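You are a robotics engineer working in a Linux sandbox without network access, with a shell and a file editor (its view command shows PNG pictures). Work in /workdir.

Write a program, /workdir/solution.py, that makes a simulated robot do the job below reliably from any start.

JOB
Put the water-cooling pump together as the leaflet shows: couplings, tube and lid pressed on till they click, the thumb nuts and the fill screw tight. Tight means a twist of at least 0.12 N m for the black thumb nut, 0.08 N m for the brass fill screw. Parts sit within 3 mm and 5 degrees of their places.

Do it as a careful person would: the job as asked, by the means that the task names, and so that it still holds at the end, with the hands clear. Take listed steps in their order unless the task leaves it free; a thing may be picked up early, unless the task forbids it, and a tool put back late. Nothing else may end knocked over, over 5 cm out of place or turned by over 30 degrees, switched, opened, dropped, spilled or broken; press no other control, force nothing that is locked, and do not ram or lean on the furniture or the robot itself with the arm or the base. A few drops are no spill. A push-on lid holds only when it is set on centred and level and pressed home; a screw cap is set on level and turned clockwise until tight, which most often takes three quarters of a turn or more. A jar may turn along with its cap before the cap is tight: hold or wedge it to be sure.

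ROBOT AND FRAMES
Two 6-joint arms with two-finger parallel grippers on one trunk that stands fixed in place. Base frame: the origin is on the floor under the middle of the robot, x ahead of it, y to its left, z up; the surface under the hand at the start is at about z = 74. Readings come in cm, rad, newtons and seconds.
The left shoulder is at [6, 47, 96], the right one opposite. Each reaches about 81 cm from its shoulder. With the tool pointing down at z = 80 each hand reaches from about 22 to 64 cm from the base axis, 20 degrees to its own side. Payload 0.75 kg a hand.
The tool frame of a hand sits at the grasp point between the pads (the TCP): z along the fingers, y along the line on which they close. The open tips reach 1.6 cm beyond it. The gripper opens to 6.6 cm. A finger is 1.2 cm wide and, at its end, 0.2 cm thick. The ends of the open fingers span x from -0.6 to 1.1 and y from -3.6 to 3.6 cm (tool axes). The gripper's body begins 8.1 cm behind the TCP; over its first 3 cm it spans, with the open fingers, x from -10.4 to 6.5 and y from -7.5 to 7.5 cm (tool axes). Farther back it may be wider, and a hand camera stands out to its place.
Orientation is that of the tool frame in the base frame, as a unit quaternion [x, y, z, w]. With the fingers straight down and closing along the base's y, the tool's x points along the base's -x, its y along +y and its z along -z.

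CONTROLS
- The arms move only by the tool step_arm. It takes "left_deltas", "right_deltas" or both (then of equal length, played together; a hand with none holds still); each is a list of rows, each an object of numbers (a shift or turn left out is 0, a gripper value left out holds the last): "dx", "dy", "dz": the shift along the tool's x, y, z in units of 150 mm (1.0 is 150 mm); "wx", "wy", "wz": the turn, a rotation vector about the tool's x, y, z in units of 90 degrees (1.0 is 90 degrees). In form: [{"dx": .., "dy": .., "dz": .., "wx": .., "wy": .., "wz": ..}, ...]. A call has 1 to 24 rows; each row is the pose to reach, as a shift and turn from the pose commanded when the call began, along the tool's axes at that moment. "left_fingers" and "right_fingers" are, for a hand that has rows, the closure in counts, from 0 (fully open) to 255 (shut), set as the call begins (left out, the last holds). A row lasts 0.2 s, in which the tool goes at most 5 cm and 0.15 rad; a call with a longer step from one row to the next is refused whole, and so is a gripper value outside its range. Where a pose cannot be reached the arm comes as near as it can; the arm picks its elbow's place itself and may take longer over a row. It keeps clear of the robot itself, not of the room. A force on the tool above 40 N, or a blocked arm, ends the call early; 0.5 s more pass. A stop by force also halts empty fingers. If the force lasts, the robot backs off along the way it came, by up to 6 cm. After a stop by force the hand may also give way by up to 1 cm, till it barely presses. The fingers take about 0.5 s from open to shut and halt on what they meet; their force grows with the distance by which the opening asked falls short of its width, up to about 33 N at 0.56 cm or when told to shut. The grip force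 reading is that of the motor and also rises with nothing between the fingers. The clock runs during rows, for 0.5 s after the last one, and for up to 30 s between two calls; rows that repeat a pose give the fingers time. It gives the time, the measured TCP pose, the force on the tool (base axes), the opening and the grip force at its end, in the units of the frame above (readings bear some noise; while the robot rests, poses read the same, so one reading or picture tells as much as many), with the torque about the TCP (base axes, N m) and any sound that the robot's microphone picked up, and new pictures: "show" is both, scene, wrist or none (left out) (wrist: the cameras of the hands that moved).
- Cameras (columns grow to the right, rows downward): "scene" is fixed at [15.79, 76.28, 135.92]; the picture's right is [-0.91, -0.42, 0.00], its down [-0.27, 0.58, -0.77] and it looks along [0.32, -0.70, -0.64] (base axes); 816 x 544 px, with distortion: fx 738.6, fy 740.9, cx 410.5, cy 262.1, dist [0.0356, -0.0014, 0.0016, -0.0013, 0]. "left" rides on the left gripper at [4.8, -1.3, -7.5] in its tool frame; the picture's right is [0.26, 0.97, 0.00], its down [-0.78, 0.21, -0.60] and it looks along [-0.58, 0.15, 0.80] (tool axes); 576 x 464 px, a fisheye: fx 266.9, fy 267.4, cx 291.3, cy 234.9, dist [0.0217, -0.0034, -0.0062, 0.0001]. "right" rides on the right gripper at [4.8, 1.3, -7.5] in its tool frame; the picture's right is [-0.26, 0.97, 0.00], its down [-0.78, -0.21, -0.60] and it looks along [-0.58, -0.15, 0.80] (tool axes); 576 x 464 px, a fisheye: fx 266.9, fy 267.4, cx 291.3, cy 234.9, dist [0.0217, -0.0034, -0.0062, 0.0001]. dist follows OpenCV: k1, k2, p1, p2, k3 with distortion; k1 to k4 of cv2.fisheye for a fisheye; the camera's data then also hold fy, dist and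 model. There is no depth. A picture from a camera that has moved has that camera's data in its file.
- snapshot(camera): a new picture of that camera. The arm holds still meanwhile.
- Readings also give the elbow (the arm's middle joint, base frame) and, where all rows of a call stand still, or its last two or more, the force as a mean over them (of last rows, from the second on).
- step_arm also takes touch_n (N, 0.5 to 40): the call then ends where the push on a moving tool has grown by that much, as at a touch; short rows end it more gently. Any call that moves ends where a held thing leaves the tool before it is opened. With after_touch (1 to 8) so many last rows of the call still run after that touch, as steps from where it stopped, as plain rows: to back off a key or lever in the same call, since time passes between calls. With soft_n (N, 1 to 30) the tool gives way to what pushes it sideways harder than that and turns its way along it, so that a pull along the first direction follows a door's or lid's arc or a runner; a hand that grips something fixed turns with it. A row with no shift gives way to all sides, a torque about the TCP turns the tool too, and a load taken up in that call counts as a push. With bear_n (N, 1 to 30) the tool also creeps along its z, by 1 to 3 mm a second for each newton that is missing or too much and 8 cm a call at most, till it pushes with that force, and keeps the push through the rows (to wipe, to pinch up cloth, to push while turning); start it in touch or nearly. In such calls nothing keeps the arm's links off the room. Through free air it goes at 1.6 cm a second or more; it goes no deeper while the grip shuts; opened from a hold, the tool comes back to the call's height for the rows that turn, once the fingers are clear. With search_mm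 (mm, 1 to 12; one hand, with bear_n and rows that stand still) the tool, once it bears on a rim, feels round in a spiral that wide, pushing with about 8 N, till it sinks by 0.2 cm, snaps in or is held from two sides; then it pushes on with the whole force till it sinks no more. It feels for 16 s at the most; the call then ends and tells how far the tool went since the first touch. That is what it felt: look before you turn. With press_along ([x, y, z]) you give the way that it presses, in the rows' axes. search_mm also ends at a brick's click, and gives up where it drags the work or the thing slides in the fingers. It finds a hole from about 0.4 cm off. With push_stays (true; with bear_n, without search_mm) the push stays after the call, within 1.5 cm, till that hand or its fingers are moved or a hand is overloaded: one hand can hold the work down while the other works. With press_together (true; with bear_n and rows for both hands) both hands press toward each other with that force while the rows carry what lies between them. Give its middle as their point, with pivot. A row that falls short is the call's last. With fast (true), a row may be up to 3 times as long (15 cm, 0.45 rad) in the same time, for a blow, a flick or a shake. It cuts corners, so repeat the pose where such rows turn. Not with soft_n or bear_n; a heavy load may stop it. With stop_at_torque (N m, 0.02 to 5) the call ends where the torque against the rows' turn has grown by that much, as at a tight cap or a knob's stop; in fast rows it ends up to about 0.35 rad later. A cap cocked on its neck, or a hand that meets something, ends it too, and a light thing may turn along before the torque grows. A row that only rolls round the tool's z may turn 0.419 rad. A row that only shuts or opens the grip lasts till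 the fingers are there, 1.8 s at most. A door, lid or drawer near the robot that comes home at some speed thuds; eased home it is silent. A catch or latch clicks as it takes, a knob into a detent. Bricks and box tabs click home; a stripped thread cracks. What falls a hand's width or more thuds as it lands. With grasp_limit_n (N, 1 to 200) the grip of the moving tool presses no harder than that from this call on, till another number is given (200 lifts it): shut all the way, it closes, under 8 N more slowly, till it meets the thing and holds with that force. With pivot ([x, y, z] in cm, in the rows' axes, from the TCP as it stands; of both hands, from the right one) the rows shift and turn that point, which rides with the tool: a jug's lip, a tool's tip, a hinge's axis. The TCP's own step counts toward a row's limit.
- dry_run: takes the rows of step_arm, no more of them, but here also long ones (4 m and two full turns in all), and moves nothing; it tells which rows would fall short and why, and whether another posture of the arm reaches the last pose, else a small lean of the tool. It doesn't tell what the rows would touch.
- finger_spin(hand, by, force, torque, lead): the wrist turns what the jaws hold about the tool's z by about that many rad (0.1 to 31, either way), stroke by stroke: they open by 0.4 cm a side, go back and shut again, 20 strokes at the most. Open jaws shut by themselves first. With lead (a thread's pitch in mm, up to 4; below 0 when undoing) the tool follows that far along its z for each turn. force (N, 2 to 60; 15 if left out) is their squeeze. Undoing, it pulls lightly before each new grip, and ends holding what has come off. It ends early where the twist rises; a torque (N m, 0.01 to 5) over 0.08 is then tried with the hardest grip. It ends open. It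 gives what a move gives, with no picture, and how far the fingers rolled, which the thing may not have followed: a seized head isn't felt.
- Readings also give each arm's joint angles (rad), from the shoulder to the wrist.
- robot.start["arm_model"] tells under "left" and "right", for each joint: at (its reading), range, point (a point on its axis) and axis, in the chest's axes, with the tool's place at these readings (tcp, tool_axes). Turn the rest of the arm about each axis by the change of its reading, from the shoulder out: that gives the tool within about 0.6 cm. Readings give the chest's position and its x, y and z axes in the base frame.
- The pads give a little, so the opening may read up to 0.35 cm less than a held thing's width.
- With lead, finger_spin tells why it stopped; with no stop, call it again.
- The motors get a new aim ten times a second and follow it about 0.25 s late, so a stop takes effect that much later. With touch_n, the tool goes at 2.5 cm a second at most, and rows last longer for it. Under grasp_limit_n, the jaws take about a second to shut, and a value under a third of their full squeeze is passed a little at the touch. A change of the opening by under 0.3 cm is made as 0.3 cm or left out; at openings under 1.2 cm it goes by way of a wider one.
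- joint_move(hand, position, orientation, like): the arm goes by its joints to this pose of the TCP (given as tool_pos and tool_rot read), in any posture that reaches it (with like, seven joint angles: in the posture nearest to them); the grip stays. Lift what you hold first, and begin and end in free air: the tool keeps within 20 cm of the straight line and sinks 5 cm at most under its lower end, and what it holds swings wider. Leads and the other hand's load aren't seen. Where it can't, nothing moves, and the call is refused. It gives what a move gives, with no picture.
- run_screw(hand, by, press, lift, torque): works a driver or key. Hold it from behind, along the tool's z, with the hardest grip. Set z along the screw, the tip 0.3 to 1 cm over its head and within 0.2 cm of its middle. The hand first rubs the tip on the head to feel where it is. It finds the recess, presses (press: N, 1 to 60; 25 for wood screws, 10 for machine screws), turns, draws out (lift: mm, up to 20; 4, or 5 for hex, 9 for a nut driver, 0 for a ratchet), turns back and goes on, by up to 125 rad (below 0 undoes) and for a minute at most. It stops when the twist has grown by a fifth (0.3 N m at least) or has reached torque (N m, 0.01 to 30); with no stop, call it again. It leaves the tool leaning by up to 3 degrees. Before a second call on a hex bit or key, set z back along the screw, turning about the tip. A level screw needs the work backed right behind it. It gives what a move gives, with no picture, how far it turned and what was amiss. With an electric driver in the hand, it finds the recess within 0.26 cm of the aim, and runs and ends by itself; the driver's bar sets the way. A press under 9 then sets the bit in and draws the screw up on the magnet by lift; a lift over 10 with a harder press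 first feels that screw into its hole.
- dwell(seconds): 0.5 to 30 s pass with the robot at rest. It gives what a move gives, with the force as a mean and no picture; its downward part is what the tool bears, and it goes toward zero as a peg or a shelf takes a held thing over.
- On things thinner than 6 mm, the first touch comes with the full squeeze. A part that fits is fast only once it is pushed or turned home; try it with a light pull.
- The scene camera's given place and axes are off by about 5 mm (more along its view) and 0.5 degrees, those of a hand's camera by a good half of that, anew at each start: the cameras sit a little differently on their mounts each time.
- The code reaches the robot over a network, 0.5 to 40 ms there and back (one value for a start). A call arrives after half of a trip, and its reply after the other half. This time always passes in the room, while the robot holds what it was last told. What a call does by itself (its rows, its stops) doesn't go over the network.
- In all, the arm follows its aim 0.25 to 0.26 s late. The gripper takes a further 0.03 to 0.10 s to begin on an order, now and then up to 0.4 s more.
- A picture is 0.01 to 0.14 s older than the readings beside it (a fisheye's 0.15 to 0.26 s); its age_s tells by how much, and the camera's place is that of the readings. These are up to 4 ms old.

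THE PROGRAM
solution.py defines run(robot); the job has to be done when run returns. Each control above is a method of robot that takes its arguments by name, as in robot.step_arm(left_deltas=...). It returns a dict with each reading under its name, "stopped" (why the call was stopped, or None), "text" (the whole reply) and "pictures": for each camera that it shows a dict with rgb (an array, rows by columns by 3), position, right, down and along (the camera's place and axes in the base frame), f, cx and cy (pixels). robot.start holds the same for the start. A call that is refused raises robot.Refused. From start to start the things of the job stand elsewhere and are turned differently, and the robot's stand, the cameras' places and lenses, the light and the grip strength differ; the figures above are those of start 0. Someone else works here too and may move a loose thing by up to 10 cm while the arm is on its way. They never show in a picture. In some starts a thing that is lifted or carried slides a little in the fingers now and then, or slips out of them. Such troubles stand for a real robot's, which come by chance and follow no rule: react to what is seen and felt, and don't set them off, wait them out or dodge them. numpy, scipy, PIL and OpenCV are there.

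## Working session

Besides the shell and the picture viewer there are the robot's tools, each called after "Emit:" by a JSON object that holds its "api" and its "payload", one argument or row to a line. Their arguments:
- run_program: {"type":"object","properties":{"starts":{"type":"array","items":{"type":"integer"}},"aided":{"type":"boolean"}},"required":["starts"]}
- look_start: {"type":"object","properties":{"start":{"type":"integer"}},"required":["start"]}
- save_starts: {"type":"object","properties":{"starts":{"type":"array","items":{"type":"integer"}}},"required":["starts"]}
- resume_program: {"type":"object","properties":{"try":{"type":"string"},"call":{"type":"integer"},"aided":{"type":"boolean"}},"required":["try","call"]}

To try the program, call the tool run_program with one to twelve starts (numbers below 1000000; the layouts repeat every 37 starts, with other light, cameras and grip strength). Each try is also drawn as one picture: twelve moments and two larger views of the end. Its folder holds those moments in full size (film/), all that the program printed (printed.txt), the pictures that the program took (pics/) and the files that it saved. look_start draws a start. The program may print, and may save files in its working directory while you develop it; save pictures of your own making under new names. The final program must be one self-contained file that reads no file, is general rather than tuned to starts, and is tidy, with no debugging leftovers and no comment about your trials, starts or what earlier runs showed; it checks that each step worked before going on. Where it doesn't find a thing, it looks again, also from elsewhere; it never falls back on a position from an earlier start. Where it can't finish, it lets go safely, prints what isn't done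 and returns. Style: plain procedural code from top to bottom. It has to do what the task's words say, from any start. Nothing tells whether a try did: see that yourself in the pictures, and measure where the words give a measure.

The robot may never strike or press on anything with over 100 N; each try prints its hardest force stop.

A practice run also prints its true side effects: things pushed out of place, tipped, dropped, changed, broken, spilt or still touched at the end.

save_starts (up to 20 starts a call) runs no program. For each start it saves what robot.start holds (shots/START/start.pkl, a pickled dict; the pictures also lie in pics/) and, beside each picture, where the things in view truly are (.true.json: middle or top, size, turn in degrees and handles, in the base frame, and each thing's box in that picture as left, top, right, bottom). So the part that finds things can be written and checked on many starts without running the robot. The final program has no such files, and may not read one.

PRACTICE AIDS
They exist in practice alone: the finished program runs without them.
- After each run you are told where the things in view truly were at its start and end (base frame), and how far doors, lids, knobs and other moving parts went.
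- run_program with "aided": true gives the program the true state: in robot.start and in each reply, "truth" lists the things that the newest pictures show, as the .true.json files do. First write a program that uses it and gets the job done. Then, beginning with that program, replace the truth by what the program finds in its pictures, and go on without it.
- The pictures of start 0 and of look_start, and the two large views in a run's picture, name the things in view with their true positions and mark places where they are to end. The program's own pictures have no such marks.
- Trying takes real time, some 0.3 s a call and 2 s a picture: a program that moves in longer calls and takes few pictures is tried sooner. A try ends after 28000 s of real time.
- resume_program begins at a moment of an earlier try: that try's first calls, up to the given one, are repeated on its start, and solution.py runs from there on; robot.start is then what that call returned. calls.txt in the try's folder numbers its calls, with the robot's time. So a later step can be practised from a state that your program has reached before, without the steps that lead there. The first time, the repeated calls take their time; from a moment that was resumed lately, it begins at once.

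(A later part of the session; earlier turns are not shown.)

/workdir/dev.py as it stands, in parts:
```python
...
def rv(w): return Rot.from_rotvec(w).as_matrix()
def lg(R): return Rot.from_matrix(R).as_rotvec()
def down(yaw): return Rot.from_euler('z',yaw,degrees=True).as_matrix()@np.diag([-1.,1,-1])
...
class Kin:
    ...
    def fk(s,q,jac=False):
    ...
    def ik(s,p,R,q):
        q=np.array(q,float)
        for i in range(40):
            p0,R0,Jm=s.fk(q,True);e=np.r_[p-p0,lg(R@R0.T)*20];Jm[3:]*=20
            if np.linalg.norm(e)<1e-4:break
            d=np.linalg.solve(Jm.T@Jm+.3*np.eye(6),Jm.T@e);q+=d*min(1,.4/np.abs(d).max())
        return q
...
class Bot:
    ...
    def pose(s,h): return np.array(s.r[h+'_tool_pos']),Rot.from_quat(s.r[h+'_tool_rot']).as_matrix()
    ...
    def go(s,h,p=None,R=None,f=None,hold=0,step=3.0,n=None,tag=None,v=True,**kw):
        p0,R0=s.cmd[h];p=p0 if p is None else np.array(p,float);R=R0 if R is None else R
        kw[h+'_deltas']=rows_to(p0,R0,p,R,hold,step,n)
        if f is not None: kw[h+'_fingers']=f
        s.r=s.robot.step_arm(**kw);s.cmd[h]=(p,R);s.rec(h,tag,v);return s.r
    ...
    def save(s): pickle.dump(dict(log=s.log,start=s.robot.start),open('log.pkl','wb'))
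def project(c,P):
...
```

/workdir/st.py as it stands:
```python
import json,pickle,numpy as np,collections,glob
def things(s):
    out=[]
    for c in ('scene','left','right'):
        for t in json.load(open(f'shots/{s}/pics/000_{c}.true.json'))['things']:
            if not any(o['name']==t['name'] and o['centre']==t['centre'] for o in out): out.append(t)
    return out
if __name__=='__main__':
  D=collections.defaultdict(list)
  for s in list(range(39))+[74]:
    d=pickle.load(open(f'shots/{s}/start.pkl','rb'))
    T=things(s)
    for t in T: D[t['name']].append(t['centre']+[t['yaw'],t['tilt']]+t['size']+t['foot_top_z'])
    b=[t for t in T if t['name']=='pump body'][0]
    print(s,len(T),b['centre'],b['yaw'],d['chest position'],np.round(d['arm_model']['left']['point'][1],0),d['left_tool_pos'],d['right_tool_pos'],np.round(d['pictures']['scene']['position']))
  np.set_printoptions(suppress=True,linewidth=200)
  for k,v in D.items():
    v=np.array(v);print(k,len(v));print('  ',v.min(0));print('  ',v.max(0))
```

Emit:
{"api": "run_program", "payload": {
  "starts": [0],
  "aided": true
}}

```text
start 0: the program ran to its end; ended at 120 s after 135 calls; force stops 0; side effects: none; picture: runs/004_start0/film.png
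truly, at the start (base frame, cm): pump body middle [40.5, 5.1, 77.4], turned -3.0 degrees; orange impeller middle [50.9, 15.2, 75.1], turned 76.0 degrees; red seal ring middle [31.4, 32.6, 75.5], turned -88.0 degrees; white pump top middle [42.0, 21.9, 75.6], turned -74.0 degrees; blue strainer middle [48.1, -11.3, 76.8], turned -36.0 degrees; black thumb nut middle [43.6, -13.8, 74.7], turned 34.0 degrees; black thumb nut middle [47.7, -2.8, 74.7], turned 103.0 degrees; black thumb nut middle [30.4, 24.7, 74.7], turned 179.0 degrees; black thumb nut middle [31.4, -3.2, 74.7], turned -149.0 degrees; chrome hose coupling middle [38.6, -28.1, 74.9], turned -37.0 degrees; chrome hose coupling middle [22.7, -25.9, 74.9], turned 29.0 degrees; clear reservoir tube middle [26.1, -15.9, 76.3], turned 144.0 degrees; black reservoir lid middle [55.8, -0.2, 75.0], turned 7.0 degrees; brass fill screw middle [29.2, -29.2, 75.0], turned -151.0 degrees; fitting holder middle [36.6, -13.0, 74.7], turned -90.0 degrees; seal holder middle [31.4, 32.6, 74.9], turned -88.0 degrees
truly, at the end (base frame, cm): pump body middle [34.4, 12.5, 77.4], turned -2.0 degrees; orange impeller middle [50.9, 15.2, 75.1], turned 76.0 degrees; red seal ring middle [31.4, 32.6, 75.5], turned -88.0 degrees; white pump top middle [41.7, 24.1, 75.6], turned -85.0 degrees; blue strainer middle [48.1, -11.3, 76.8], turned -36.0 degrees; black thumb nut middle [43.6, -13.8, 74.7], turned 34.0 degrees; black thumb nut middle [47.7, -2.8, 74.7], turned 103.0 degrees; black thumb nut middle [30.4, 24.7, 74.7], turned 179.0 degrees; black thumb nut middle [31.4, -3.2, 74.7], turned -149.0 degrees; chrome hose coupling middle [38.6, -28.1, 74.9], turned -37.0 degrees; chrome hose coupling middle [22.7, -25.9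, 74.9], turned 29.0 degrees; clear reservoir tube middle [26.1, -15.9, 76.3], turned 144.0 degrees; black reservoir lid middle [55.8, -0.2, 75.0], turned 7.0 degrees; brass fill screw middle [29.2, -29.2, 75.0], turned -151.0 degrees; seal holder middle [31.4, 32.6, 74.9], turned -88.0 degrees; key switch middle [34.7, -41.9, 75.5], turned -90.0 degrees
[-9.7, 8.0, -1.0] M [-0.13, -0.08, 0.14] w 6.59 0.0 
11 small left cmd [43.35 12.   88.  ] err [-0.35 -0.15  0.24] [ 0.04  0.11 -0.03] F [-10.5, 9.4, -0.2] M [-0.14, -0.08, 0.13] w 6.59 0.1 
12 small left cmd [43.5 12.  88. ] err [-0.35 -0.24  0.19] [ 0.    0.   -0.03] F [-10.5, 9.4, 0.3] M [-0.15, -0.08, 0.12] w 6.59 0.0 
123  left cmd [42. 12. 88.] err [ 0.08 -0.04 -0.66] [0.35 0.85 0.33] F [10.8, -10.0, -2.3] M [0.05, 0.21, 0.15] w 6.59 0.1 
124 hold left cmd [42. 12. 88.] err [ 0.08 -0.04 -0.64] [0.41 0.7  0.33] F [10.5, -8.8, -1.8] M [0.04, 0.14, 0.15] w 6.59 0.1 
125 hold left cmd [42. 12. 88.] err [ 0.07 -0.03 -0.63] [0.41 0.7  0.33] F [8.8, -8.0, -1.9] M [0.06, 0.15, 0.14] w 6.59 0.1 
126 hold left cmd [42. 12. 88.] err [ 0.06 -0.03 -0.61] [0.41 0.7  0.33] F [8.4, -8.7, -1.9] M [0.04, 0.13, 0.14] w 6.59 0.0 
127  left cmd [42.  5. 88.] err [0.18 0.19 0.15] [ 0.23 -0.12 -0.21] F [-10.9, 14.3, -1.5] M [-0.12, -0.03, -0.07] w 6.59 0.0 
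128  left cmd [42.  5. 81.] err [ 0.46 -0.11  0.65] [-0.24 -0.45 -0.09] F [0.8, -0.4, 3.7] M [0.08, 0.11, -0.03] w 6.59 0.2 
129  left cmd [42.   5.  77.5] err [ 0.44 -0.06  0.67] [-0.24 -0.45 -0.09] F [2.2, -1.5, 3.6] M [0.09, 0.17, -0.04] w 6.59 0.0 
130  left cmd [42.   5.  77.5] err [ 0.41 -0.03  0.6 ] [-0.13 -0.46 -0.09] F [1.8, -2.3, 4.8] M [0.62, 0.14, 0.04] w 5.59 33.0 
131  left cmd [42.   5.  80.5] err [-0.17  0.79 -2.35] [1.87 1.44 0.25] F [11.2, -11.3, -14.0] M [-0.15, -0.21, 0.12] w 5.59 33.6 
[{'name': 'pump body', 'centre': [40.0, 5.9, 77.5], 'size': [16.0, 8.8, 6.9], 'yaw': -2.0, 'tilt': 0, 'foot_top_z': [74.0, 81.0]}]
132  left cmd [36.  12.  80.5] err [-0.06  0.34 -1.53] [1.17 1.   0.25] F [9.8, -11.8, -16.0] M [0.05, -0.13, -0.06] w 5.59 32.8 
[{'name': 'pump body', 'centre': [34.2, 12.5, 78.2], 'size': [16.0, 8.8, 6.9], 'yaw': -2.0, 'tilt': 6, 'foot_top_z': [74.0, 82.4]}]
133  left cmd [36.  12.  77.5] err [0.12 0.32 0.62] [ 0.69  0.21 -0.32] F [-1.9, 2.7, 9.4] M [1.0, 0.2, -0.04] w 5.59 33.1 
[{'name': 'pump body', 'centre': [34.4, 12.5, 77.5], 'size': [16.0, 8.8, 6.9], 'yaw': -2.0, 'tilt': 0, 'foot_top_z': [74.0, 81.0]}]
134  left cmd [36.  12.  77.5] err [0.36 0.   0.5 ] [-0.24 -0.45  0.25] F [-0.9, 2.5, 4.0] M [0.12, 0.08, -0.11] w 6.59 0.1 
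135  left cmd [36.  12.  87.5] err [-0.05  0.4  -0.93] [0.93 0.55 0.14] F [0.7, -0.3, -5.9] M [-0.1, -0.06, -0.08] w 6.59 0.0 
[{'name': 'pump body', 'centre': [34.4, 12.5, 77.4], 'size': [16.0, 8.8, 6.9], 'yaw': -2.0, 'tilt': 0, 'foot_top_z': [74.0, 80.9]}]
```

```bash
cd /workdir; cat > an1.py <<'E'
from dev import *
D=pickle.load(open('runs/004_start0/log.pkl','rb'));L=D['log'];K=Kin(D['start'],'left')
qc=K.at.copy();prev=None
for i,e in enumerate(L):
    if e['hand']!='left':continue
    r=e['r'];q=np.array(r['left_joint angles'])[J];qc=K.ik(*e['cmd']['left'],qc)
    p,R=K.fk(q)
    if prev is not None and (i<32 or 62<i<92 or i>120):
        print(i,e['tag'],'dqc',(qc-prev[0])*1000,'q-qc',np.round((q-qc)*1000),'fk',p-r['left_tool_pos'],round(r['t']-prev[2],1))
    prev=(qc,q,r['t'])
E
python3 an1.py | sed 's/  */ /g'
```

```text
2 small dqc [-2.08 3.75 -6.62 -0. 2.87 -2.08] q-qc [ 6. -7. 6. 2. -1. 5.] fk [-0.03 -0. -0.04] 0.8
3 small dqc [-2.07 3.77 -6.67 -0. 2.9 -2.07] q-qc [ 8. -3. -1. 0. 3. 5.] fk [ 0.02 -0.04 0.01] 0.8
4 small dqc [-2.06 3.8 -6.72 -0. 2.92 -2.06] q-qc [ 8. -5. 3. 0. 2. 7.] fk [ 0.04 0.01 -0.02] 0.7
5 small dqc [-2.05 3.82 -6.78 -0. 2.95 -2.05] q-qc [ 7. -5. 5. 0. 1. 6.] fk [ 0.03 0.04 -0.04] 0.7
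6 small dqc [-2.04 3.85 -6.83 -0. 2.98 -2.04] q-qc [ 7. -4. -0. 0. 5. 6.] fk [ 0.02 0.01 -0.02] 0.8
7 small dqc [-2.03 3.87 -6.88 -0. 3.01 -2.03] q-qc [ 5. -5. 1. 0. 4. 4.] fk [0.04 0.01 0.04] 0.7
8 small dqc [-2.03 3.9 -6.94 -0. 3.04 -2.02] q-qc [ 7. -3. 1. 0. 4. 6.] fk [ 0. 0.03 -0.07] 0.7
9 small dqc [-2.02 3.93 -6.99 -0. 3.07 -2.02] q-qc [ 8. -5. 5. 0. 3. 7.] fk [-0. 0.05 -0.02] 0.8
10 small dqc [-2.01 3.95 -7.05 -0. 3.09 -2.01] q-qc [ 6. -7. 5. 0. 3. 7.] fk [0.04 0.03 0. ] 0.7
11 small dqc [-2. 3.98 -7.11 -0. 3.12 -2. ] q-qc [ 8. -4. 3. 0. 4. 7.] fk [-0.02 0.03 -0.05] 0.7
12 small dqc [ 2. -3.98 7.11 0. -3.12 2. ] q-qc [ 4. -0. -6. 0. 7. 5.] fk [0.05 0.04 0.03] 0.8
13 small dqc [ 2.01 -3.95 7.05 0. -3.09 2.01] q-qc [ 2. 4. -13. 0. 10. 3.] fk [0.05 0.04 0.03] 0.7
14 small dqc [ 2.02 -3.93 6.99 0. -3.07 2.02] q-qc [ -0. 7. -18. 0. 11. 1.] fk [0.08 0.02 0.03] 0.7
15 small dqc [ 2.03 -3.9 6.94 0. -3.04 2.02] q-qc [ -2. 11. -13. 0. 9. -1.] fk [0.09 0.01 0.04] 0.8
16 small dqc [ 2.03 -3.87 6.88 0. -3.01 2.03] q-qc [ -4. 15. -13. 0. 8. -3.] fk [ 0.03 0.03 -0. ] 0.7
17 small dqc [ 2.04 -3.85 6.83 0. -2.98 2.04] q-qc [ -6. 19. -11. 0. 6. -5.] fk [0.07 0.04 0.01] 0.7
18 small dqc [ 2.05 -3.82 6.78 0. -2.95 2.05] q-qc [ -6. 23. -16. 0. 9. -3.] fk [ 0.01 -0.01 -0.02] 0.8
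19 small dqc [ 2.06 -3.8 6.72 0. -2.92 2.06] q-qc [ -6. 24. -13. 0. 7. -2.] fk [ 0.03 0.04 -0.03] 0.7
20 small dqc [ 2.07 -3.77 6.67 0. -2.9 2.07] q-qc [ -5. 21. -15. 0. 8. -2.] fk [0.04 0.01 0.04] 0.7
21 small dqc [ 2.08 -3.75 6.62 0. -2.87 2.08] q-qc [ -7. 24. -17. 0. 8. -4.] fk [0.05 0.03 0.02] 0.8
22 small dqc [-2.15 -3.62 6.39 -0. -2.77 -2.15] q-qc [ -5. 22. -16. 0. 9. -0.] fk [0.07 0. 0.03] 0.7
23 small dqc [-2.15 -3.6 6.34 -0. -2.74 -2.15] q-qc [ -3. 20. -11. 0. 8. 2.] fk [ 0.06 0.03 -0.02] 0.7
24 small dqc [-2.16 -3.58 6.3 -0. -2.72 -2.16] q-qc [ 1. 21. -10. 0. 7. 4.] fk [-0.03 0.01 -0.07] 0.8
25 small dqc [-2.17 -3.56 6.25 -0. -2.69 -2.17] q-qc [ 3. 21. -11. 0. 6. 6.] fk [-0. -0.05 -0.01] 0.7
26 small dqc [-2.18 -3.53 6.2 -0. -2.67 -2.18] q-qc [ 3. 19. -8. 0. 6. 7.] fk [ 0.05 0.04 -0.05] 0.7
27 small dqc [-2.19 -3.51 6.16 -0. -2.65 -2.19] q-qc [ 6. 18. -9. 0. 6. 7.] fk [0.06 0.02 0.02] 0.8
28 small dqc [-2.2 -3.49 6.12 -0. -2.62 -2.2 ] q-qc [ 8. 19. -9. 0. 6. 7.] fk [ 0.01 -0.01 0.02] 0.7
29 small dqc [-2.21 -3.47 6.07 -0. -2.6 -2.21] q-qc [ 9. 21. -13. 0. 9. 8.] fk [-0.04 -0.04 -0.02] 0.7
30 small dqc [-2.22 -3.45 6.03 -0. -2.58 -2.22] q-qc [ 5. 19. -10. 0. 5. 6.] fk [0.07 0.02 0.05] 0.8
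31 small dqc [-2.23 -3.43 5.99 -0. -2.56 -2.23] q-qc [ 6. 18. -13. 0. 8. 6.] fk [0.03 0.01 0.07] 0.7
63 rand dqc [ -3.87 -131.37 260.23 9.84 -363.09 19.98] q-qc [ -1. 18. -14. 0. 16. -1.] fk [-0.01 -0.03 0.04] 0.9
64 rand dqc [ 5.13 143.64 -273.44 1.4 383.21 -13.04] q-qc [ -8. -14. 15. 2. -11. 5.] fk [0.06 0.03 0.02] 1.0
65 rand dqc [ -5.04 -14.35 18.98 -6.26 -40.43 12.66] q-qc [-1. 2. -9. 1. 14. -7.] fk [-0.03 -0.02 0.02] 0.7
66 rand dqc [ 10.55 1.41 71.83 -5.64 -47.6 -10.16] q-qc [ -6. 1. -13. -1. 8. 3.] fk [0.02 0.05 0.02] 0.7
67 rand dqc [ -72.8 -61.53 50. 191.02 -94.23 -300.19] q-qc [ 2. 20. -12. -9. 6. 10.] fk [ 0.01 0.05 -0.02] 1.0
68 rand dqc [ 14.29 233.45 -414.77 -74.95 493.01 53.04] q-qc [-7. -2. -2. -1. 3. -5.] fk [0.03 0.04 0. ] 1.2
69 rand dqc [ -25.39 -171.41 385.72 -20.62 -550.28 84.46] q-qc [ 8. 17. -8. 1. 3. -0.] fk [ 0.02 -0.03 0.04] 1.3
70 rand dqc [ 44.76 14.08 -34.51 -94.01 133.74 118.61] q-qc [-3. 3. 6. 2. -4. -2.] fk [0.02 0.03 0.02] 1.0
71 rand dqc [ 33.06 -46.13 15.43 9.13 39.87 49.47] q-qc [-5. 16. -1. -2. -9. -8.] fk [-0.03 0.03 -0.04] 0.7
72 rand dqc [ -83.6 -62.49 85.9 209.28 -138.48 -119.03] q-qc [ 1. 18. -8. -8. 3. 8.] fk [ 0. -0.01 -0.04] 0.9
73 rand dqc [ 78.63 88.55 -191.94 -229.49 207.63 131.12] q-qc [ -4. -10. 7. 6. -1. -5.] fk [0.03 0.02 0.08] 1.0
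74 rand dqc [ 32.9 123.77 -172.47 -56.92 227.86 46.69] q-qc [ -5. -11. 11. 0. -6. -5.] fk [ 0.02 0.02 -0.02] 0.9
75 rand dqc [ -40.99 -82.53 156.67 75.46 -244.75 -79.06] q-qc [ 4. 17. -12. -7. 12. 9.] fk [ 0.02 0.03 -0. ] 0.9
76 rand dqc [ 23.58 -107.82 174.33 -18.46 -175.45 -59.63] q-qc [-6. 17. -9. 1. 7. 4.] fk [-0.01 -0.01 -0.03] 1.0
77 rand dqc [ -9.86 59.43 -108.34 21.42 145.4 67.15] q-qc [ 4. -11. 8. -1. -0. -4.] fk [-0.01 0.02 0.01] 0.8
78 rand dqc [ -5.63 11.94 -21.57 -0.96 24.93 -7.23] q-qc [ 5. -5. -0. 2. 7. 3.] fk [-0.01 0.02 0.01] 0.7
79 rand dqc [-48.21 4.53 -61.85 -14.75 52.42 -35.95] q-qc [ 3. -10. 9. 4. -1. 2.] fk [-0.02 -0.01 -0.01] 1.0
80 rand dqc [ 128.06 -48.02 187.89 -102.91 -105.12 127.73] q-qc [ -2. 19. -18. 7. 13. -2.] fk [ 0.02 -0. 0.01] 0.9
81 rand dqc [ -97.35 24.94 -109.59 137.16 4.96 -136.3 ] q-qc [ 5. -8. 6. -6. 5. 8.] fk [-0.06 -0.04 -0.05] 0.9
82 rand dqc [ -1.55 6.04 -15.62 -25.17 53.9 40.96] q-qc [ 7. -7. 3. 5. 4. -3.] fk [-0.06 -0.02 -0.03] 0.8
83 rand dqc [ 24.11 1.98 15.07 0.19 -32.29 24.71] q-qc [ -5. -4. -17. 1. 13. -2.] fk [ 0.02 -0.02 0.01] 0.7
84 rand dqc [ 20.16 -2.58 6.69 -27.52 -34.92 9.12] q-qc [ -7. 1. -19. 7. 14. -3.] fk [-0.01 0.05 -0.02] 0.7
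85 rand dqc [-13.32 24.72 -33.25 21.16 65.29 138.21] q-qc [ 7. -7. 2. -2. 2. -6.] fk [-0.01 0.04 -0. ] 1.0
86 rand dqc [ -50.81 22.01 -48.18 95.18 63.19 -286.47] q-qc [ 4. -8. 6. -5. -4. 8.] fk [-0.03 0. -0.03] 0.9
87 rand dqc [ 87.21 14.83 -93.22 -91.95 31.43 178.26] q-qc [ -4. -9. 6. 4. 2. -10.] fk [-0.01 -0.02 0.06] 0.9
88 rand dqc [-44.53 -13.21 103.87 -9.17 -62.04 -54.05] q-qc [ 3. 4. -22. 0. 13. 9.] fk [ 0.03 -0.02 0.07] 1.0
89 rand dqc [ 6.61 -28.67 50.67 9.45 -55.31 -21.9 ] q-qc [ -4. 25. -20. -2. 16. 7.] fk [-0.03 0.01 -0.05] 0.7
90 rand dqc [ 37.63 -48.69 89.23 -78.41 -87.34 261.28] q-qc [ -8. 18. -8. 4. 4. -10.] fk [ 0.01 0.01 -0.02] 1.0
91 rand dqc [ -78.08 45.38 -58.66 52.31 54.89 -287.22] q-qc [ 4. -11. 6. -3. 4. 10.] fk [ 0.01 -0.03 0.03] 1.0
121 rand dqc [ 6.68 -67.18 111.95 10.54 -134.37 -26.23] q-qc [ -8. 22. -16. 1. 10. 5.] fk [0.04 0.01 0.03] 0.9
122 None dqc [ -4.38 -2.8 6.01 -15.94 -23.67 -2.48] q-qc [ -1. 22. -15. 5. 8. 3.] fk [-0.03 -0.04 -0.04] 0.7
123 hold dqc [0. 0. 0. 0. 0. 0.] q-qc [ -1. 20. -15. 3. 8. 1.] fk [ 0.01 -0.02 0.04] 1.5
124 hold dqc [0. 0. 0. 0. 0. 0.] q-qc [ -1. 20. -13. 3. 8. 1.] fk [-0.03 0.01 -0.03] 1.6
125 hold dqc [0. 0. 0. 0. 0. 0.] q-qc [ -1. 20. -13. 3. 8. 1.] fk [-0.02 0.01 -0.05] 1.5
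126 None dqc [ 90.69 205.11 -372.79 0.56 167.42 823.65] q-qc [-3. -2. -3. -3. 6. -6.] fk [-0.03 -0.02 0.04] 1.7
127 None dqc [ -0. 77.78 92.41 0.03 -170.2 -0.11] q-qc [ -3. -1. -20. -4. 12. -4.] fk [-0.04 -0.01 -0.03] 1.2
128 None dqc [ -0. 54.79 16.66 0.02 -71.45 -0.05] q-qc [ -3. -4. -13. -4. 8. -4.] fk [-0.05 -0.03 -0.06] 1.9
129 None dqc [0. 0. 0. 0. 0. 0.] q-qc [ -3. -4. -11. -4. 8. -4.] fk [-0.06 -0.01 -0.05] 1.6
130 None dqc [ 0. -47.55 -13.16 -0.02 60.71 0.04] q-qc [-5. 43. 0. -4. -3. -1.] fk [ 0.01 -0.06 -0.03] 0.7
131 None dqc [ 0. -300.15 575.98 0.11 -275.82 -0.22] q-qc [-3. 37. -7. -1. -2. 1.] fk [-0.03 0. -0.02] 1.4
132 None dqc [ -0. 59.92 9.86 0.04 -69.78 -0.07] q-qc [ -5. -11. -5. -6. 26. -6.] fk [ 0.03 0.01 -0.02] 0.8
133 None dqc [0. 0. 0. 0. 0. 0.] q-qc [-3. -9. -5. -6. 4. 1.] fk [-0.02 -0.04 0.01] 1.3
134 None dqc [ 0. -176.54 -71.95 -0.12 248.49 0.22] q-qc [-3. 14. 10. -4. -5. 3.] fk [-0.02 0.01 0.02] 1.3
```

View /workdir/runs/004_start0/film.png

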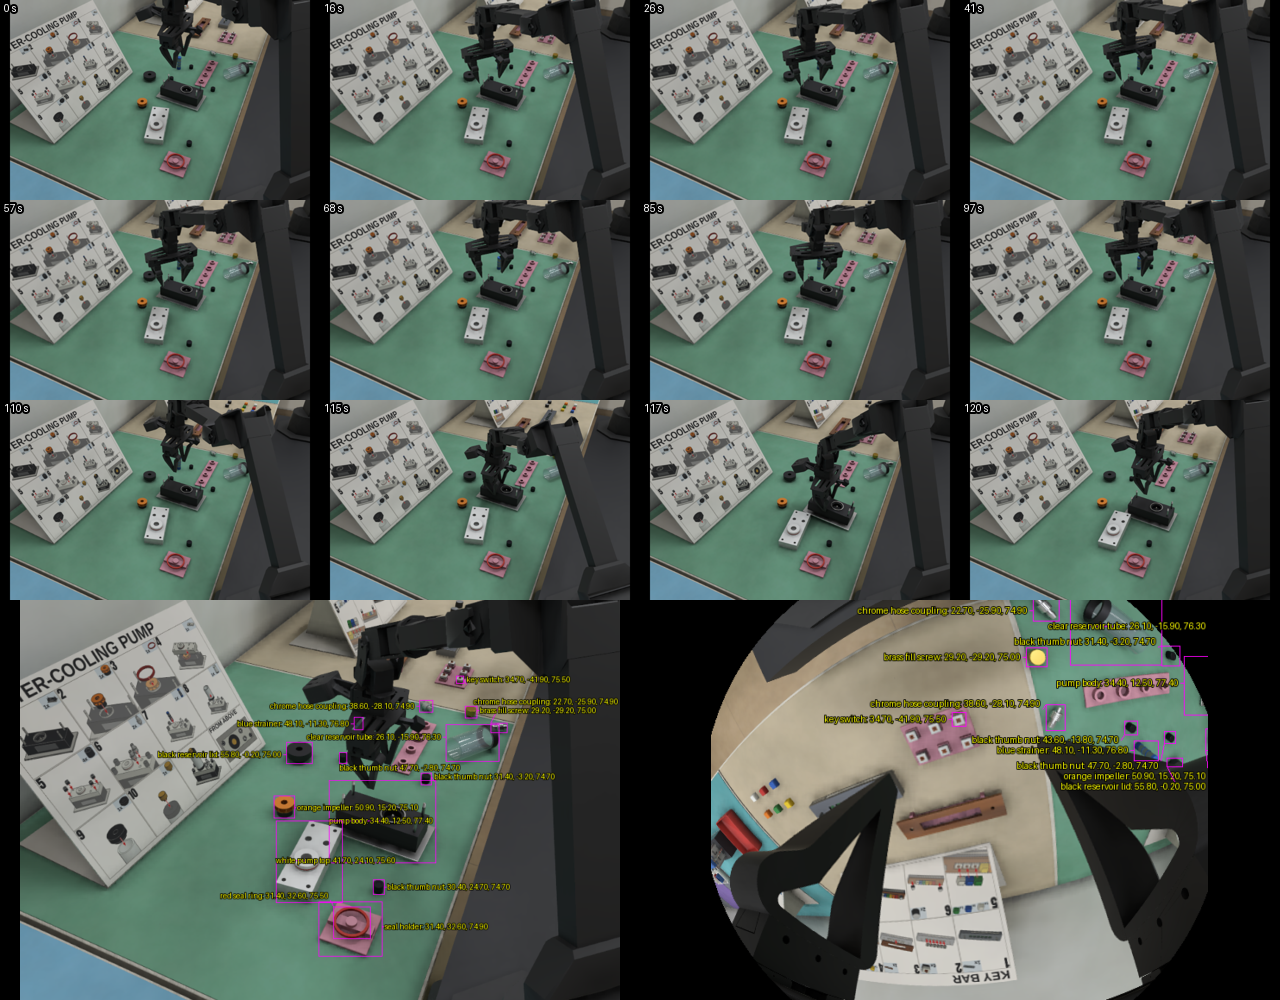

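```bash
cd /workdir; cat >> dev.py <<'E'
SH={'left':np.array([6,47.]),'right':np.array([6,-47.])}
def radial(h,p): d=np.array(p[:2])-SH[h];return np.degrees(np.arctan2(d[1],d[0]))
def tilted(yaw,pitch=0,roll=0):
    # pitch>0: fingers point toward the heading (tool -x); body leans to the fisheye side
    return down(yaw)@rv([0,-np.radians(pitch),0])@rv([np.radians(roll),0,0])
def reach(K,p,R,q0=None):
    q=K.ik(np.array(p,float),R,K.at if q0 is None else q0);p1,R1=K.fk(q)
    return np.linalg.norm(p1-p)<.05 and (q>K.rng[:,0]+.03).all() and (q<K.rng[:,1]-.03).all() and q[2]>.25,q
def cgo(b,h,p,R,**kw):
    p0,R0=b.cmd[h];p=np.array(p,float)
    if np.linalg.norm(lg(R0.T@R))>3.0 or np.linalg.norm(p-p0)>60: b.go(h,(p+p0)/2,R0@rv(lg(R0.T@R)/2),v=False)
    return b.go(h,p,R,**kw)
E
cat > solution.py <<'E'
import sys; sys.path.insert(0,'/workdir')
from dev import *
def run(robot):
    b=Bot(robot);rng=np.random.default_rng(0);T=robot.start['truth']
    body=[t for t in T if 'body' in t['name']][0];c=np.array(body['centre'])
    park={'left':((28,42,102),down(0)),'right':((28,-42,102),down(0))}
    for h,o in(('left','right'),('right','left')):
        K=Kin(robot.start,h)
        b.go(o,*park[o],v=False)
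        n=0
        while n<26:
            p=np.r_[c[:2]+rng.uniform(-16,16,2),rng.uniform(87,97)]
            if p[0]>52 or p[0]<26: continue
            R=tilted(radial(h,p)+rng.uniform(-100,100),rng.choice([0,0,rng.uniform(-30,40)]),rng.choice([0,0,rng.uniform(-20,20)]))
            if not reach(K,p,R)[0]: continue
            if np.linalg.norm(lg(b.cmd[h][1].T@R))>2: continue
            v=R.T@(c-p)-[4.8,0,-7.5];v/=np.linalg.norm(v)
            if v@[-.35,0,.94]<.87: continue
            b.go(h,p,R,hold=2,show='wrist',tag='cal',v=False);n+=1
            if 'reach' in b.r['text']: print('short',h,n)
        for t in T:
            p=np.array(t['centre']);top=t['foot_top_z'][1]
            if (np.linalg.norm(p[:2]-SH[h])>np.linalg.norm(p[:2]-SH[o])) or 'seal holder' in t['name'] or 'body' in t['name']: continue
            for dy,pitch in((0,0),(50,25)):
                R=tilted(radial(h,p)+dy,pitch);pp=np.r_[p[:2],max(top+2.5,78.5)]
                if not reach(K,pp,R)[0]: R=tilted(radial(h,p),35)
                if not reach(K,pp,R)[0] or not reach(K,pp+[0,0,7],R)[0]: continue
                b.go(h,np.r_[b.cmd[h][0][:2],87],v=False)
                b.go(h,np.r_[pp[:2],87],R,v=False)
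                b.go(h,pp,R,hold=2,show='wrist',tag=t['name'],v=False,touch_n=None) if 0 else b.go(h,pp,R,hold=2,show='wrist',tag=t['name'],v=False)
                if b.r['stopped']: print(t['name'],b.r['stopped'])
        b.go(h,np.r_[b.cmd[h][0][:2],92],v=False)
        b.go(h,(36,28 if h=='left' else -22,98),down(0),v=False)
        for f in (0,40,80,120,160,200,230,255):
            b.go(h,f=f,hold=3,show='wrist',tag='fing',v=False)
        b.go(h,f=0,v=False)
    b.save()
E
```

```text
(no output)
```

Emit:
{"api": "run_program", "payload": {
  "starts": [0,2,7,27],
  "aided": true
}}

```text
start 0: the program ran to its end; ended at 303 s after 160 calls; force stops 0; side effects: none; picture: runs/005_start0/film.png
truly, at the start (base frame, cm): pump body middle [40.5, 5.1, 77.4], turned -3.0 degrees; orange impeller middle [50.9, 15.2, 75.1], turned 76.0 degrees; red seal ring middle [31.4, 32.6, 75.5], turned -88.0 degrees; white pump top middle [42.0, 21.9, 75.6], turned -74.0 degrees; blue strainer middle [48.1, -11.3, 76.8], turned -36.0 degrees; black thumb nut middle [43.6, -13.8, 74.7], turned 34.0 degrees; black thumb nut middle [47.7, -2.8, 74.7], turned 103.0 degrees; black thumb nut middle [30.4, 24.7, 74.7], turned 179.0 degrees; black thumb nut middle [31.4, -3.2, 74.7], turned -149.0 degrees; chrome hose coupling middle [38.6, -28.1, 74.9], turned -37.0 degrees; chrome hose coupling middle [22.7, -25.9, 74.9], turned 29.0 degrees; clear reservoir tube middle [26.1, -15.9, 76.3], turned 144.0 degrees; black reservoir lid middle [55.8, -0.2, 75.0], turned 7.0 degrees; brass fill screw middle [29.2, -29.2, 75.0], turned -151.0 degrees; fitting holder middle [36.6, -13.0, 74.7], turned -90.0 degrees; seal holder middle [31.4, 32.6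, 74.9], turned -88.0 degrees
truly, at the end (base frame, cm): pump body middle [40.5, 5.1, 77.4], turned -3.0 degrees; orange impeller middle [50.9, 15.2, 75.1], turned 76.0 degrees; red seal ring middle [31.4, 32.6, 75.5], turned -88.0 degrees; white pump top middle [42.0, 21.9, 75.6], turned -74.0 degrees; blue strainer middle [48.1, -11.3, 76.8], turned -36.0 degrees; black thumb nut middle [43.6, -13.8, 74.7], turned 34.0 degrees; black thumb nut middle [47.7, -2.8, 74.7], turned 103.0 degrees; black thumb nut middle [30.4, 24.7, 74.7], turned 179.0 degrees; black thumb nut middle [31.4, -3.2, 74.7], turned -149.0 degrees; chrome hose coupling middle [38.6, -28.1, 74.9], turned -37.0 degrees; chrome hose coupling middle [22.7, -25.9, 74.9], turned 29.0 degrees; clear reservoir tube middle [26.1, -15.9, 76.3], turned 144.0 degrees; black reservoir lid middle [55.8, -0.2, 75.0], turned 7.0 degrees; brass fill screw middle [29.2, -29.2, 75.0], turned -151.0 degrees; fitting holder middle [36.6, -13.0, 74.7], turned -90.0 degrees; seal holder middle [31.4, 32.6, 74.9], turned -88.0 degrees

start 2: the program ran to its end; ended at 297 s after 160 calls; force stops 0; side effects: none; picture: runs/005_start2/film.png
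truly, at the start (base frame, cm): pump body middle [39.1, 3.4, 77.4], turned 175.0 degrees; orange impeller middle [22.3, 27.4, 75.1], turned 52.0 degrees; red seal ring middle [31.0, 24.8, 75.5], turned -78.0 degrees; white pump top middle [49.0, 24.3, 75.6], turned -60.0 degrees; blue strainer middle [44.8, -19.2, 76.8], turned -177.0 degrees; black thumb nut middle [24.0, -1.1, 74.7], turned 118.0 degrees; black thumb nut middle [38.2, -10.5, 74.7], turned 9.0 degrees; black thumb nut middle [19.7, -9.6, 74.7], turned -157.0 degrees; black thumb nut middle [36.6, 17.4, 74.7], turned -79.0 degrees; chrome hose coupling middle [47.1, 12.8, 74.9], turned 130.0 degrees; chrome hose coupling middle [22.4, 4.5, 74.9], turned -120.0 degrees; clear reservoir tube middle [24.0, 11.9, 76.3], turned -53.0 degrees; black reservoir lid middle [50.3, -13.9, 75.0], turned -80.0 degrees; brass fill screw middle [37.5, -5.9, 75.0], turned 89.0 degrees; fitting holder middle [31.6, -18.0, 74.7], turned -90.0 degrees; seal holder middle [31.0, 24.8, 74.9], turned -78.0 degrees
truly, at the end (base frame, cm): pump body middle [39.1, 3.4, 77.4], turned 175.0 degrees; orange impeller middle [22.3, 27.4, 75.1], turned 52.0 degrees; red seal ring middle [31.0, 24.8, 75.5], turned -78.0 degrees; white pump top middle [49.0, 24.3, 75.6], turned -60.0 degrees; blue strainer middle [44.8, -19.2, 76.8], turned -177.0 degrees; black thumb nut middle [24.0, -1.1, 74.7], turned 118.0 degrees; black thumb nut middle [38.2, -10.5, 74.7], turned 9.0 degrees; black thumb nut middle [19.7, -9.6, 74.7], turned -157.0 degrees; black thumb nut middle [36.6, 17.4, 74.7], turned -79.0 degrees; chrome hose coupling middle [47.1, 12.8, 74.9], turned 130.0 degrees; chrome hose coupling middle [22.4, 4.5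, 74.9], turned -120.0 degrees; clear reservoir tube middle [24.0, 11.9, 76.3], turned -53.0 degrees; black reservoir lid middle [50.3, -13.9, 75.0], turned -80.0 degrees; brass fill screw middle [37.5, -5.9, 75.0], turned 89.0 degrees; fitting holder middle [31.6, -18.0, 74.7], turned -90.0 degrees; seal holder middle [31.0, 24.8, 74.9], turned -78.0 degrees

start 7: the program ran to its end; ended at 300 s after 160 calls; force stops 0; side effects: none; picture: runs/005_start7/film.png
truly, at the start (base frame, cm): pump body middle [38.3, 10.3, 77.4], turned 89.0 degrees; orange impeller middle [49.9, 17.0, 75.1], turned -111.0 degrees; red seal ring middle [30.0, 24.7, 75.5], turned -101.0 degrees; white pump top middle [46.2, 29.2, 75.6], turned -127.0 degrees; blue strainer middle [37.2, -2.6, 76.8], turned -43.0 degrees; black thumb nut middle [44.6, -4.9, 74.7], turned -29.0 degrees; black thumb nut middle [24.0, -20.9, 74.7], turned -111.0 degrees; black thumb nut middle [28.2, -22.2, 74.7], turned -148.0 degrees; black thumb nut middle [25.1, 5.6, 74.7], turned 46.0 degrees; chrome hose coupling middle [46.4, -10.1, 74.9], turned -79.0 degrees; chrome hose coupling middle [49.8, 9.0, 74.9], turned 176.0 degrees; clear reservoir tube middle [25.2, -12.3, 76.3], turned 167.0 degrees; black reservoir lid middle [28.3, -28.5, 75.0], turned -119.0 degrees; brass fill screw middle [44.5, -17.4, 75.0], turned -13.0 degrees; fitting holder middle [36.6, -18.0, 74.7], turned -90.0 degrees; seal holder middle [30.0, 24.7, 74.9], turned -101.0 degrees
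truly, at the end (base frame, cm): pump body middle [38.3, 10.3, 77.4], turned 89.0 degrees; orange impeller middle [49.9, 17.0, 75.1], turned -111.0 degrees; red seal ring middle [30.0, 24.7, 75.5], turned -101.0 degrees; white pump top middle [46.2, 29.2, 75.6], turned -127.0 degrees; blue strainer middle [37.2, -2.6, 76.8], turned -43.0 degrees; black thumb nut middle [44.6, -4.9, 74.7], turned -29.0 degrees; black thumb nut middle [24.0, -20.9, 74.7], turned -111.0 degrees; black thumb nut middle [28.2, -22.2, 74.7], turned -148.0 degrees; black thumb nut middle [25.1, 5.6, 74.7], turned 46.0 degrees; chrome hose coupling middle [46.4, -10.1, 74.9], turned -79.0 degrees; chrome hose coupling middle [49.8, 9.0, 74.9], turned 176.0 degrees; clear reservoir tube middle [25.2, -12.3, 76.3], turned 167.0 degrees; black reservoir lid middle [28.3, -28.5, 75.0], turned -119.0 degrees; brass fill screw middle [44.5, -17.4, 75.0], turned -13.0 degrees; fitting holder middle [36.6, -18.0, 74.7], turned -90.0 degrees; seal holder middle [30.0, 24.7, 74.9], turned -101.0 degrees

start 27: the program ran to its end; ended at 301 s after 160 calls; force stops 0; side effects: none; picture: runs/005_start27/film.png
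truly, at the start (base frame, cm): pump body middle [43.3, -3.3, 77.4], turned -96.0 degrees; orange impeller middle [31.1, 6.0, 75.1], turned -113.0 degrees; red seal ring middle [30.7, 19.1, 75.5], turned -91.0 degrees; white pump top middle [43.2, 18.8, 75.6], turned -125.0 degrees; blue strainer middle [32.6, -44.0, 76.8], turned 39.0 degrees; black thumb nut middle [55.5, -33.8, 74.7], turned 35.0 degrees; black thumb nut middle [48.7, -31.2, 74.7], turned -98.0 degrees; black thumb nut middle [31.6, -1.7, 74.7], turned 123.0 degrees; black thumb nut middle [51.3, -25.7, 74.7], turned 119.0 degrees; chrome hose coupling middle [45.7, -18.2, 74.9], turned -139.0 degrees; chrome hose coupling middle [25.0, 9.5, 74.9], turned -20.0 degrees; clear reservoir tube middle [27.0, -26.1, 76.3], turned -109.0 degrees; black reservoir lid middle [27.3, -12.6, 75.0], turned 153.0 degrees; brass fill screw middle [24.6, -35.2, 75.0], turned -45.0 degrees; seal holder middle [30.7, 19.1, 74.9], turned -91.0 degrees; fitting holder middle [36.6, -28.0, 74.7], turned -90.0 degrees
truly, at the end (base frame, cm): pump body middle [43.3, -3.3, 77.4], turned -96.0 degrees; orange impeller middle [31.1, 6.0, 75.1], turned -113.0 degrees; red seal ring middle [30.7, 19.1, 75.5], turned -91.0 degrees; white pump top middle [43.2, 18.8, 75.6], turned -125.0 degrees; blue strainer middle [32.6, -44.0, 76.8], turned 39.0 degrees; black thumb nut middle [55.5, -33.8, 74.7], turned 35.0 degrees; black thumb nut middle [48.7, -31.2, 74.7], turned -98.0 degrees; black thumb nut middle [31.6, -1.7, 74.7], turned 123.0 degrees; black thumb nut middle [51.3, -25.7, 74.7], turned 119.0 degrees; chrome hose coupling middle [45.7, -18.2, 74.9], turned -139.0 degrees; chrome hose coupling middle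 [25.0, 9.5, 74.9], turned -20.0 degrees; clear reservoir tube middle [27.0, -26.1, 76.3], turned -109.0 degrees; black reservoir lid middle [27.3, -12.6, 75.0], turned 153.0 degrees; brass fill screw middle [24.6, -35.2, 75.0], turned -45.0 degrees; fitting holder middle [36.6, -28.0, 74.7], turned -90.0 degrees; seal holder middle [30.7, 19.1, 74.9], turned -91.0 degrees
```

```bash
cd /workdir
ls -la --time-style=full-iso runs/005_start*/log.pkl runs/005_start*/solution.py; cat > an2.py <<'E'
from dev import *
import sys
def crops(runs,names,sz=70,z=4):
    rows=[]
    for name in names:
        row=[]
        for s in runs:
            D=pickle.load(open(f'runs/005_start{s}/log.pkl','rb'))
            for e in D['log']:
                if e['tag'] and name in e['tag']:
                    c=e['r']['pictures'][e['hand']];p=np.array(e['r'][e['hand']+'_tool_pos'])
                    t=min([t for t in D['start']['truth'] if t['name']==e['tag']],key=lambda t:np.linalg.norm(t['centre']-p))
                    u=project(c,t['centre'])
                    im=cv2.getRectSubPix(c['rgb'][...,::-1].copy(),(sz,sz),tuple(u))
                    row.append(cv2.resize(im,None,fx=z,fy=z,interpolation=cv2.INTER_CUBIC))
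        row=row[:12]
        while len(row)%6: row.append(row[0]*0)
        rows+=[np.hstack(row[i:i+6]) for i in range(0,len(row),6)][:2 if name=='coupling' else 1]
    return np.vstack(rows)
cv2.imwrite('v/a.png',crops([0,2,7,27],['coupling','nut','screw'],90,3))
cv2.imwrite('v/b.png',crops([0,2,7,27],['impeller','ring','strainer','lid','tube'],180,1.5))
E
python3 an2.py
```

```text
-rw-r--r-- 1 agent agent 80676739 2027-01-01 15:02:37.174281599 +0000 runs/005_start0/log.pkl
-rw-r--r-- 1 agent agent     2097 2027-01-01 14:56:28.815413255 +0000 runs/005_start0/solution.py
-rw-r--r-- 1 agent agent 80677359 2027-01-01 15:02:38.498281655 +0000 runs/005_start2/log.pkl
-rw-r--r-- 1 agent agent     2097 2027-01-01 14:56:28.813758264 +0000 runs/005_start2/solution.py
-rw-r--r-- 1 agent agent 80676405 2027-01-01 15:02:34.338281479 +0000 runs/005_start27/log.pkl
-rw-r--r-- 1 agent agent     2097 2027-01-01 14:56:28.874656467 +0000 runs/005_start27/solution.py
-rw-r--r-- 1 agent agent 80676194 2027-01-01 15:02:28.258281223 +0000 runs/005_start7/log.pkl
-rw-r--r-- 1 agent agent     2097 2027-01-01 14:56:26.478724794 +0000 runs/005_start7/solution.py
```

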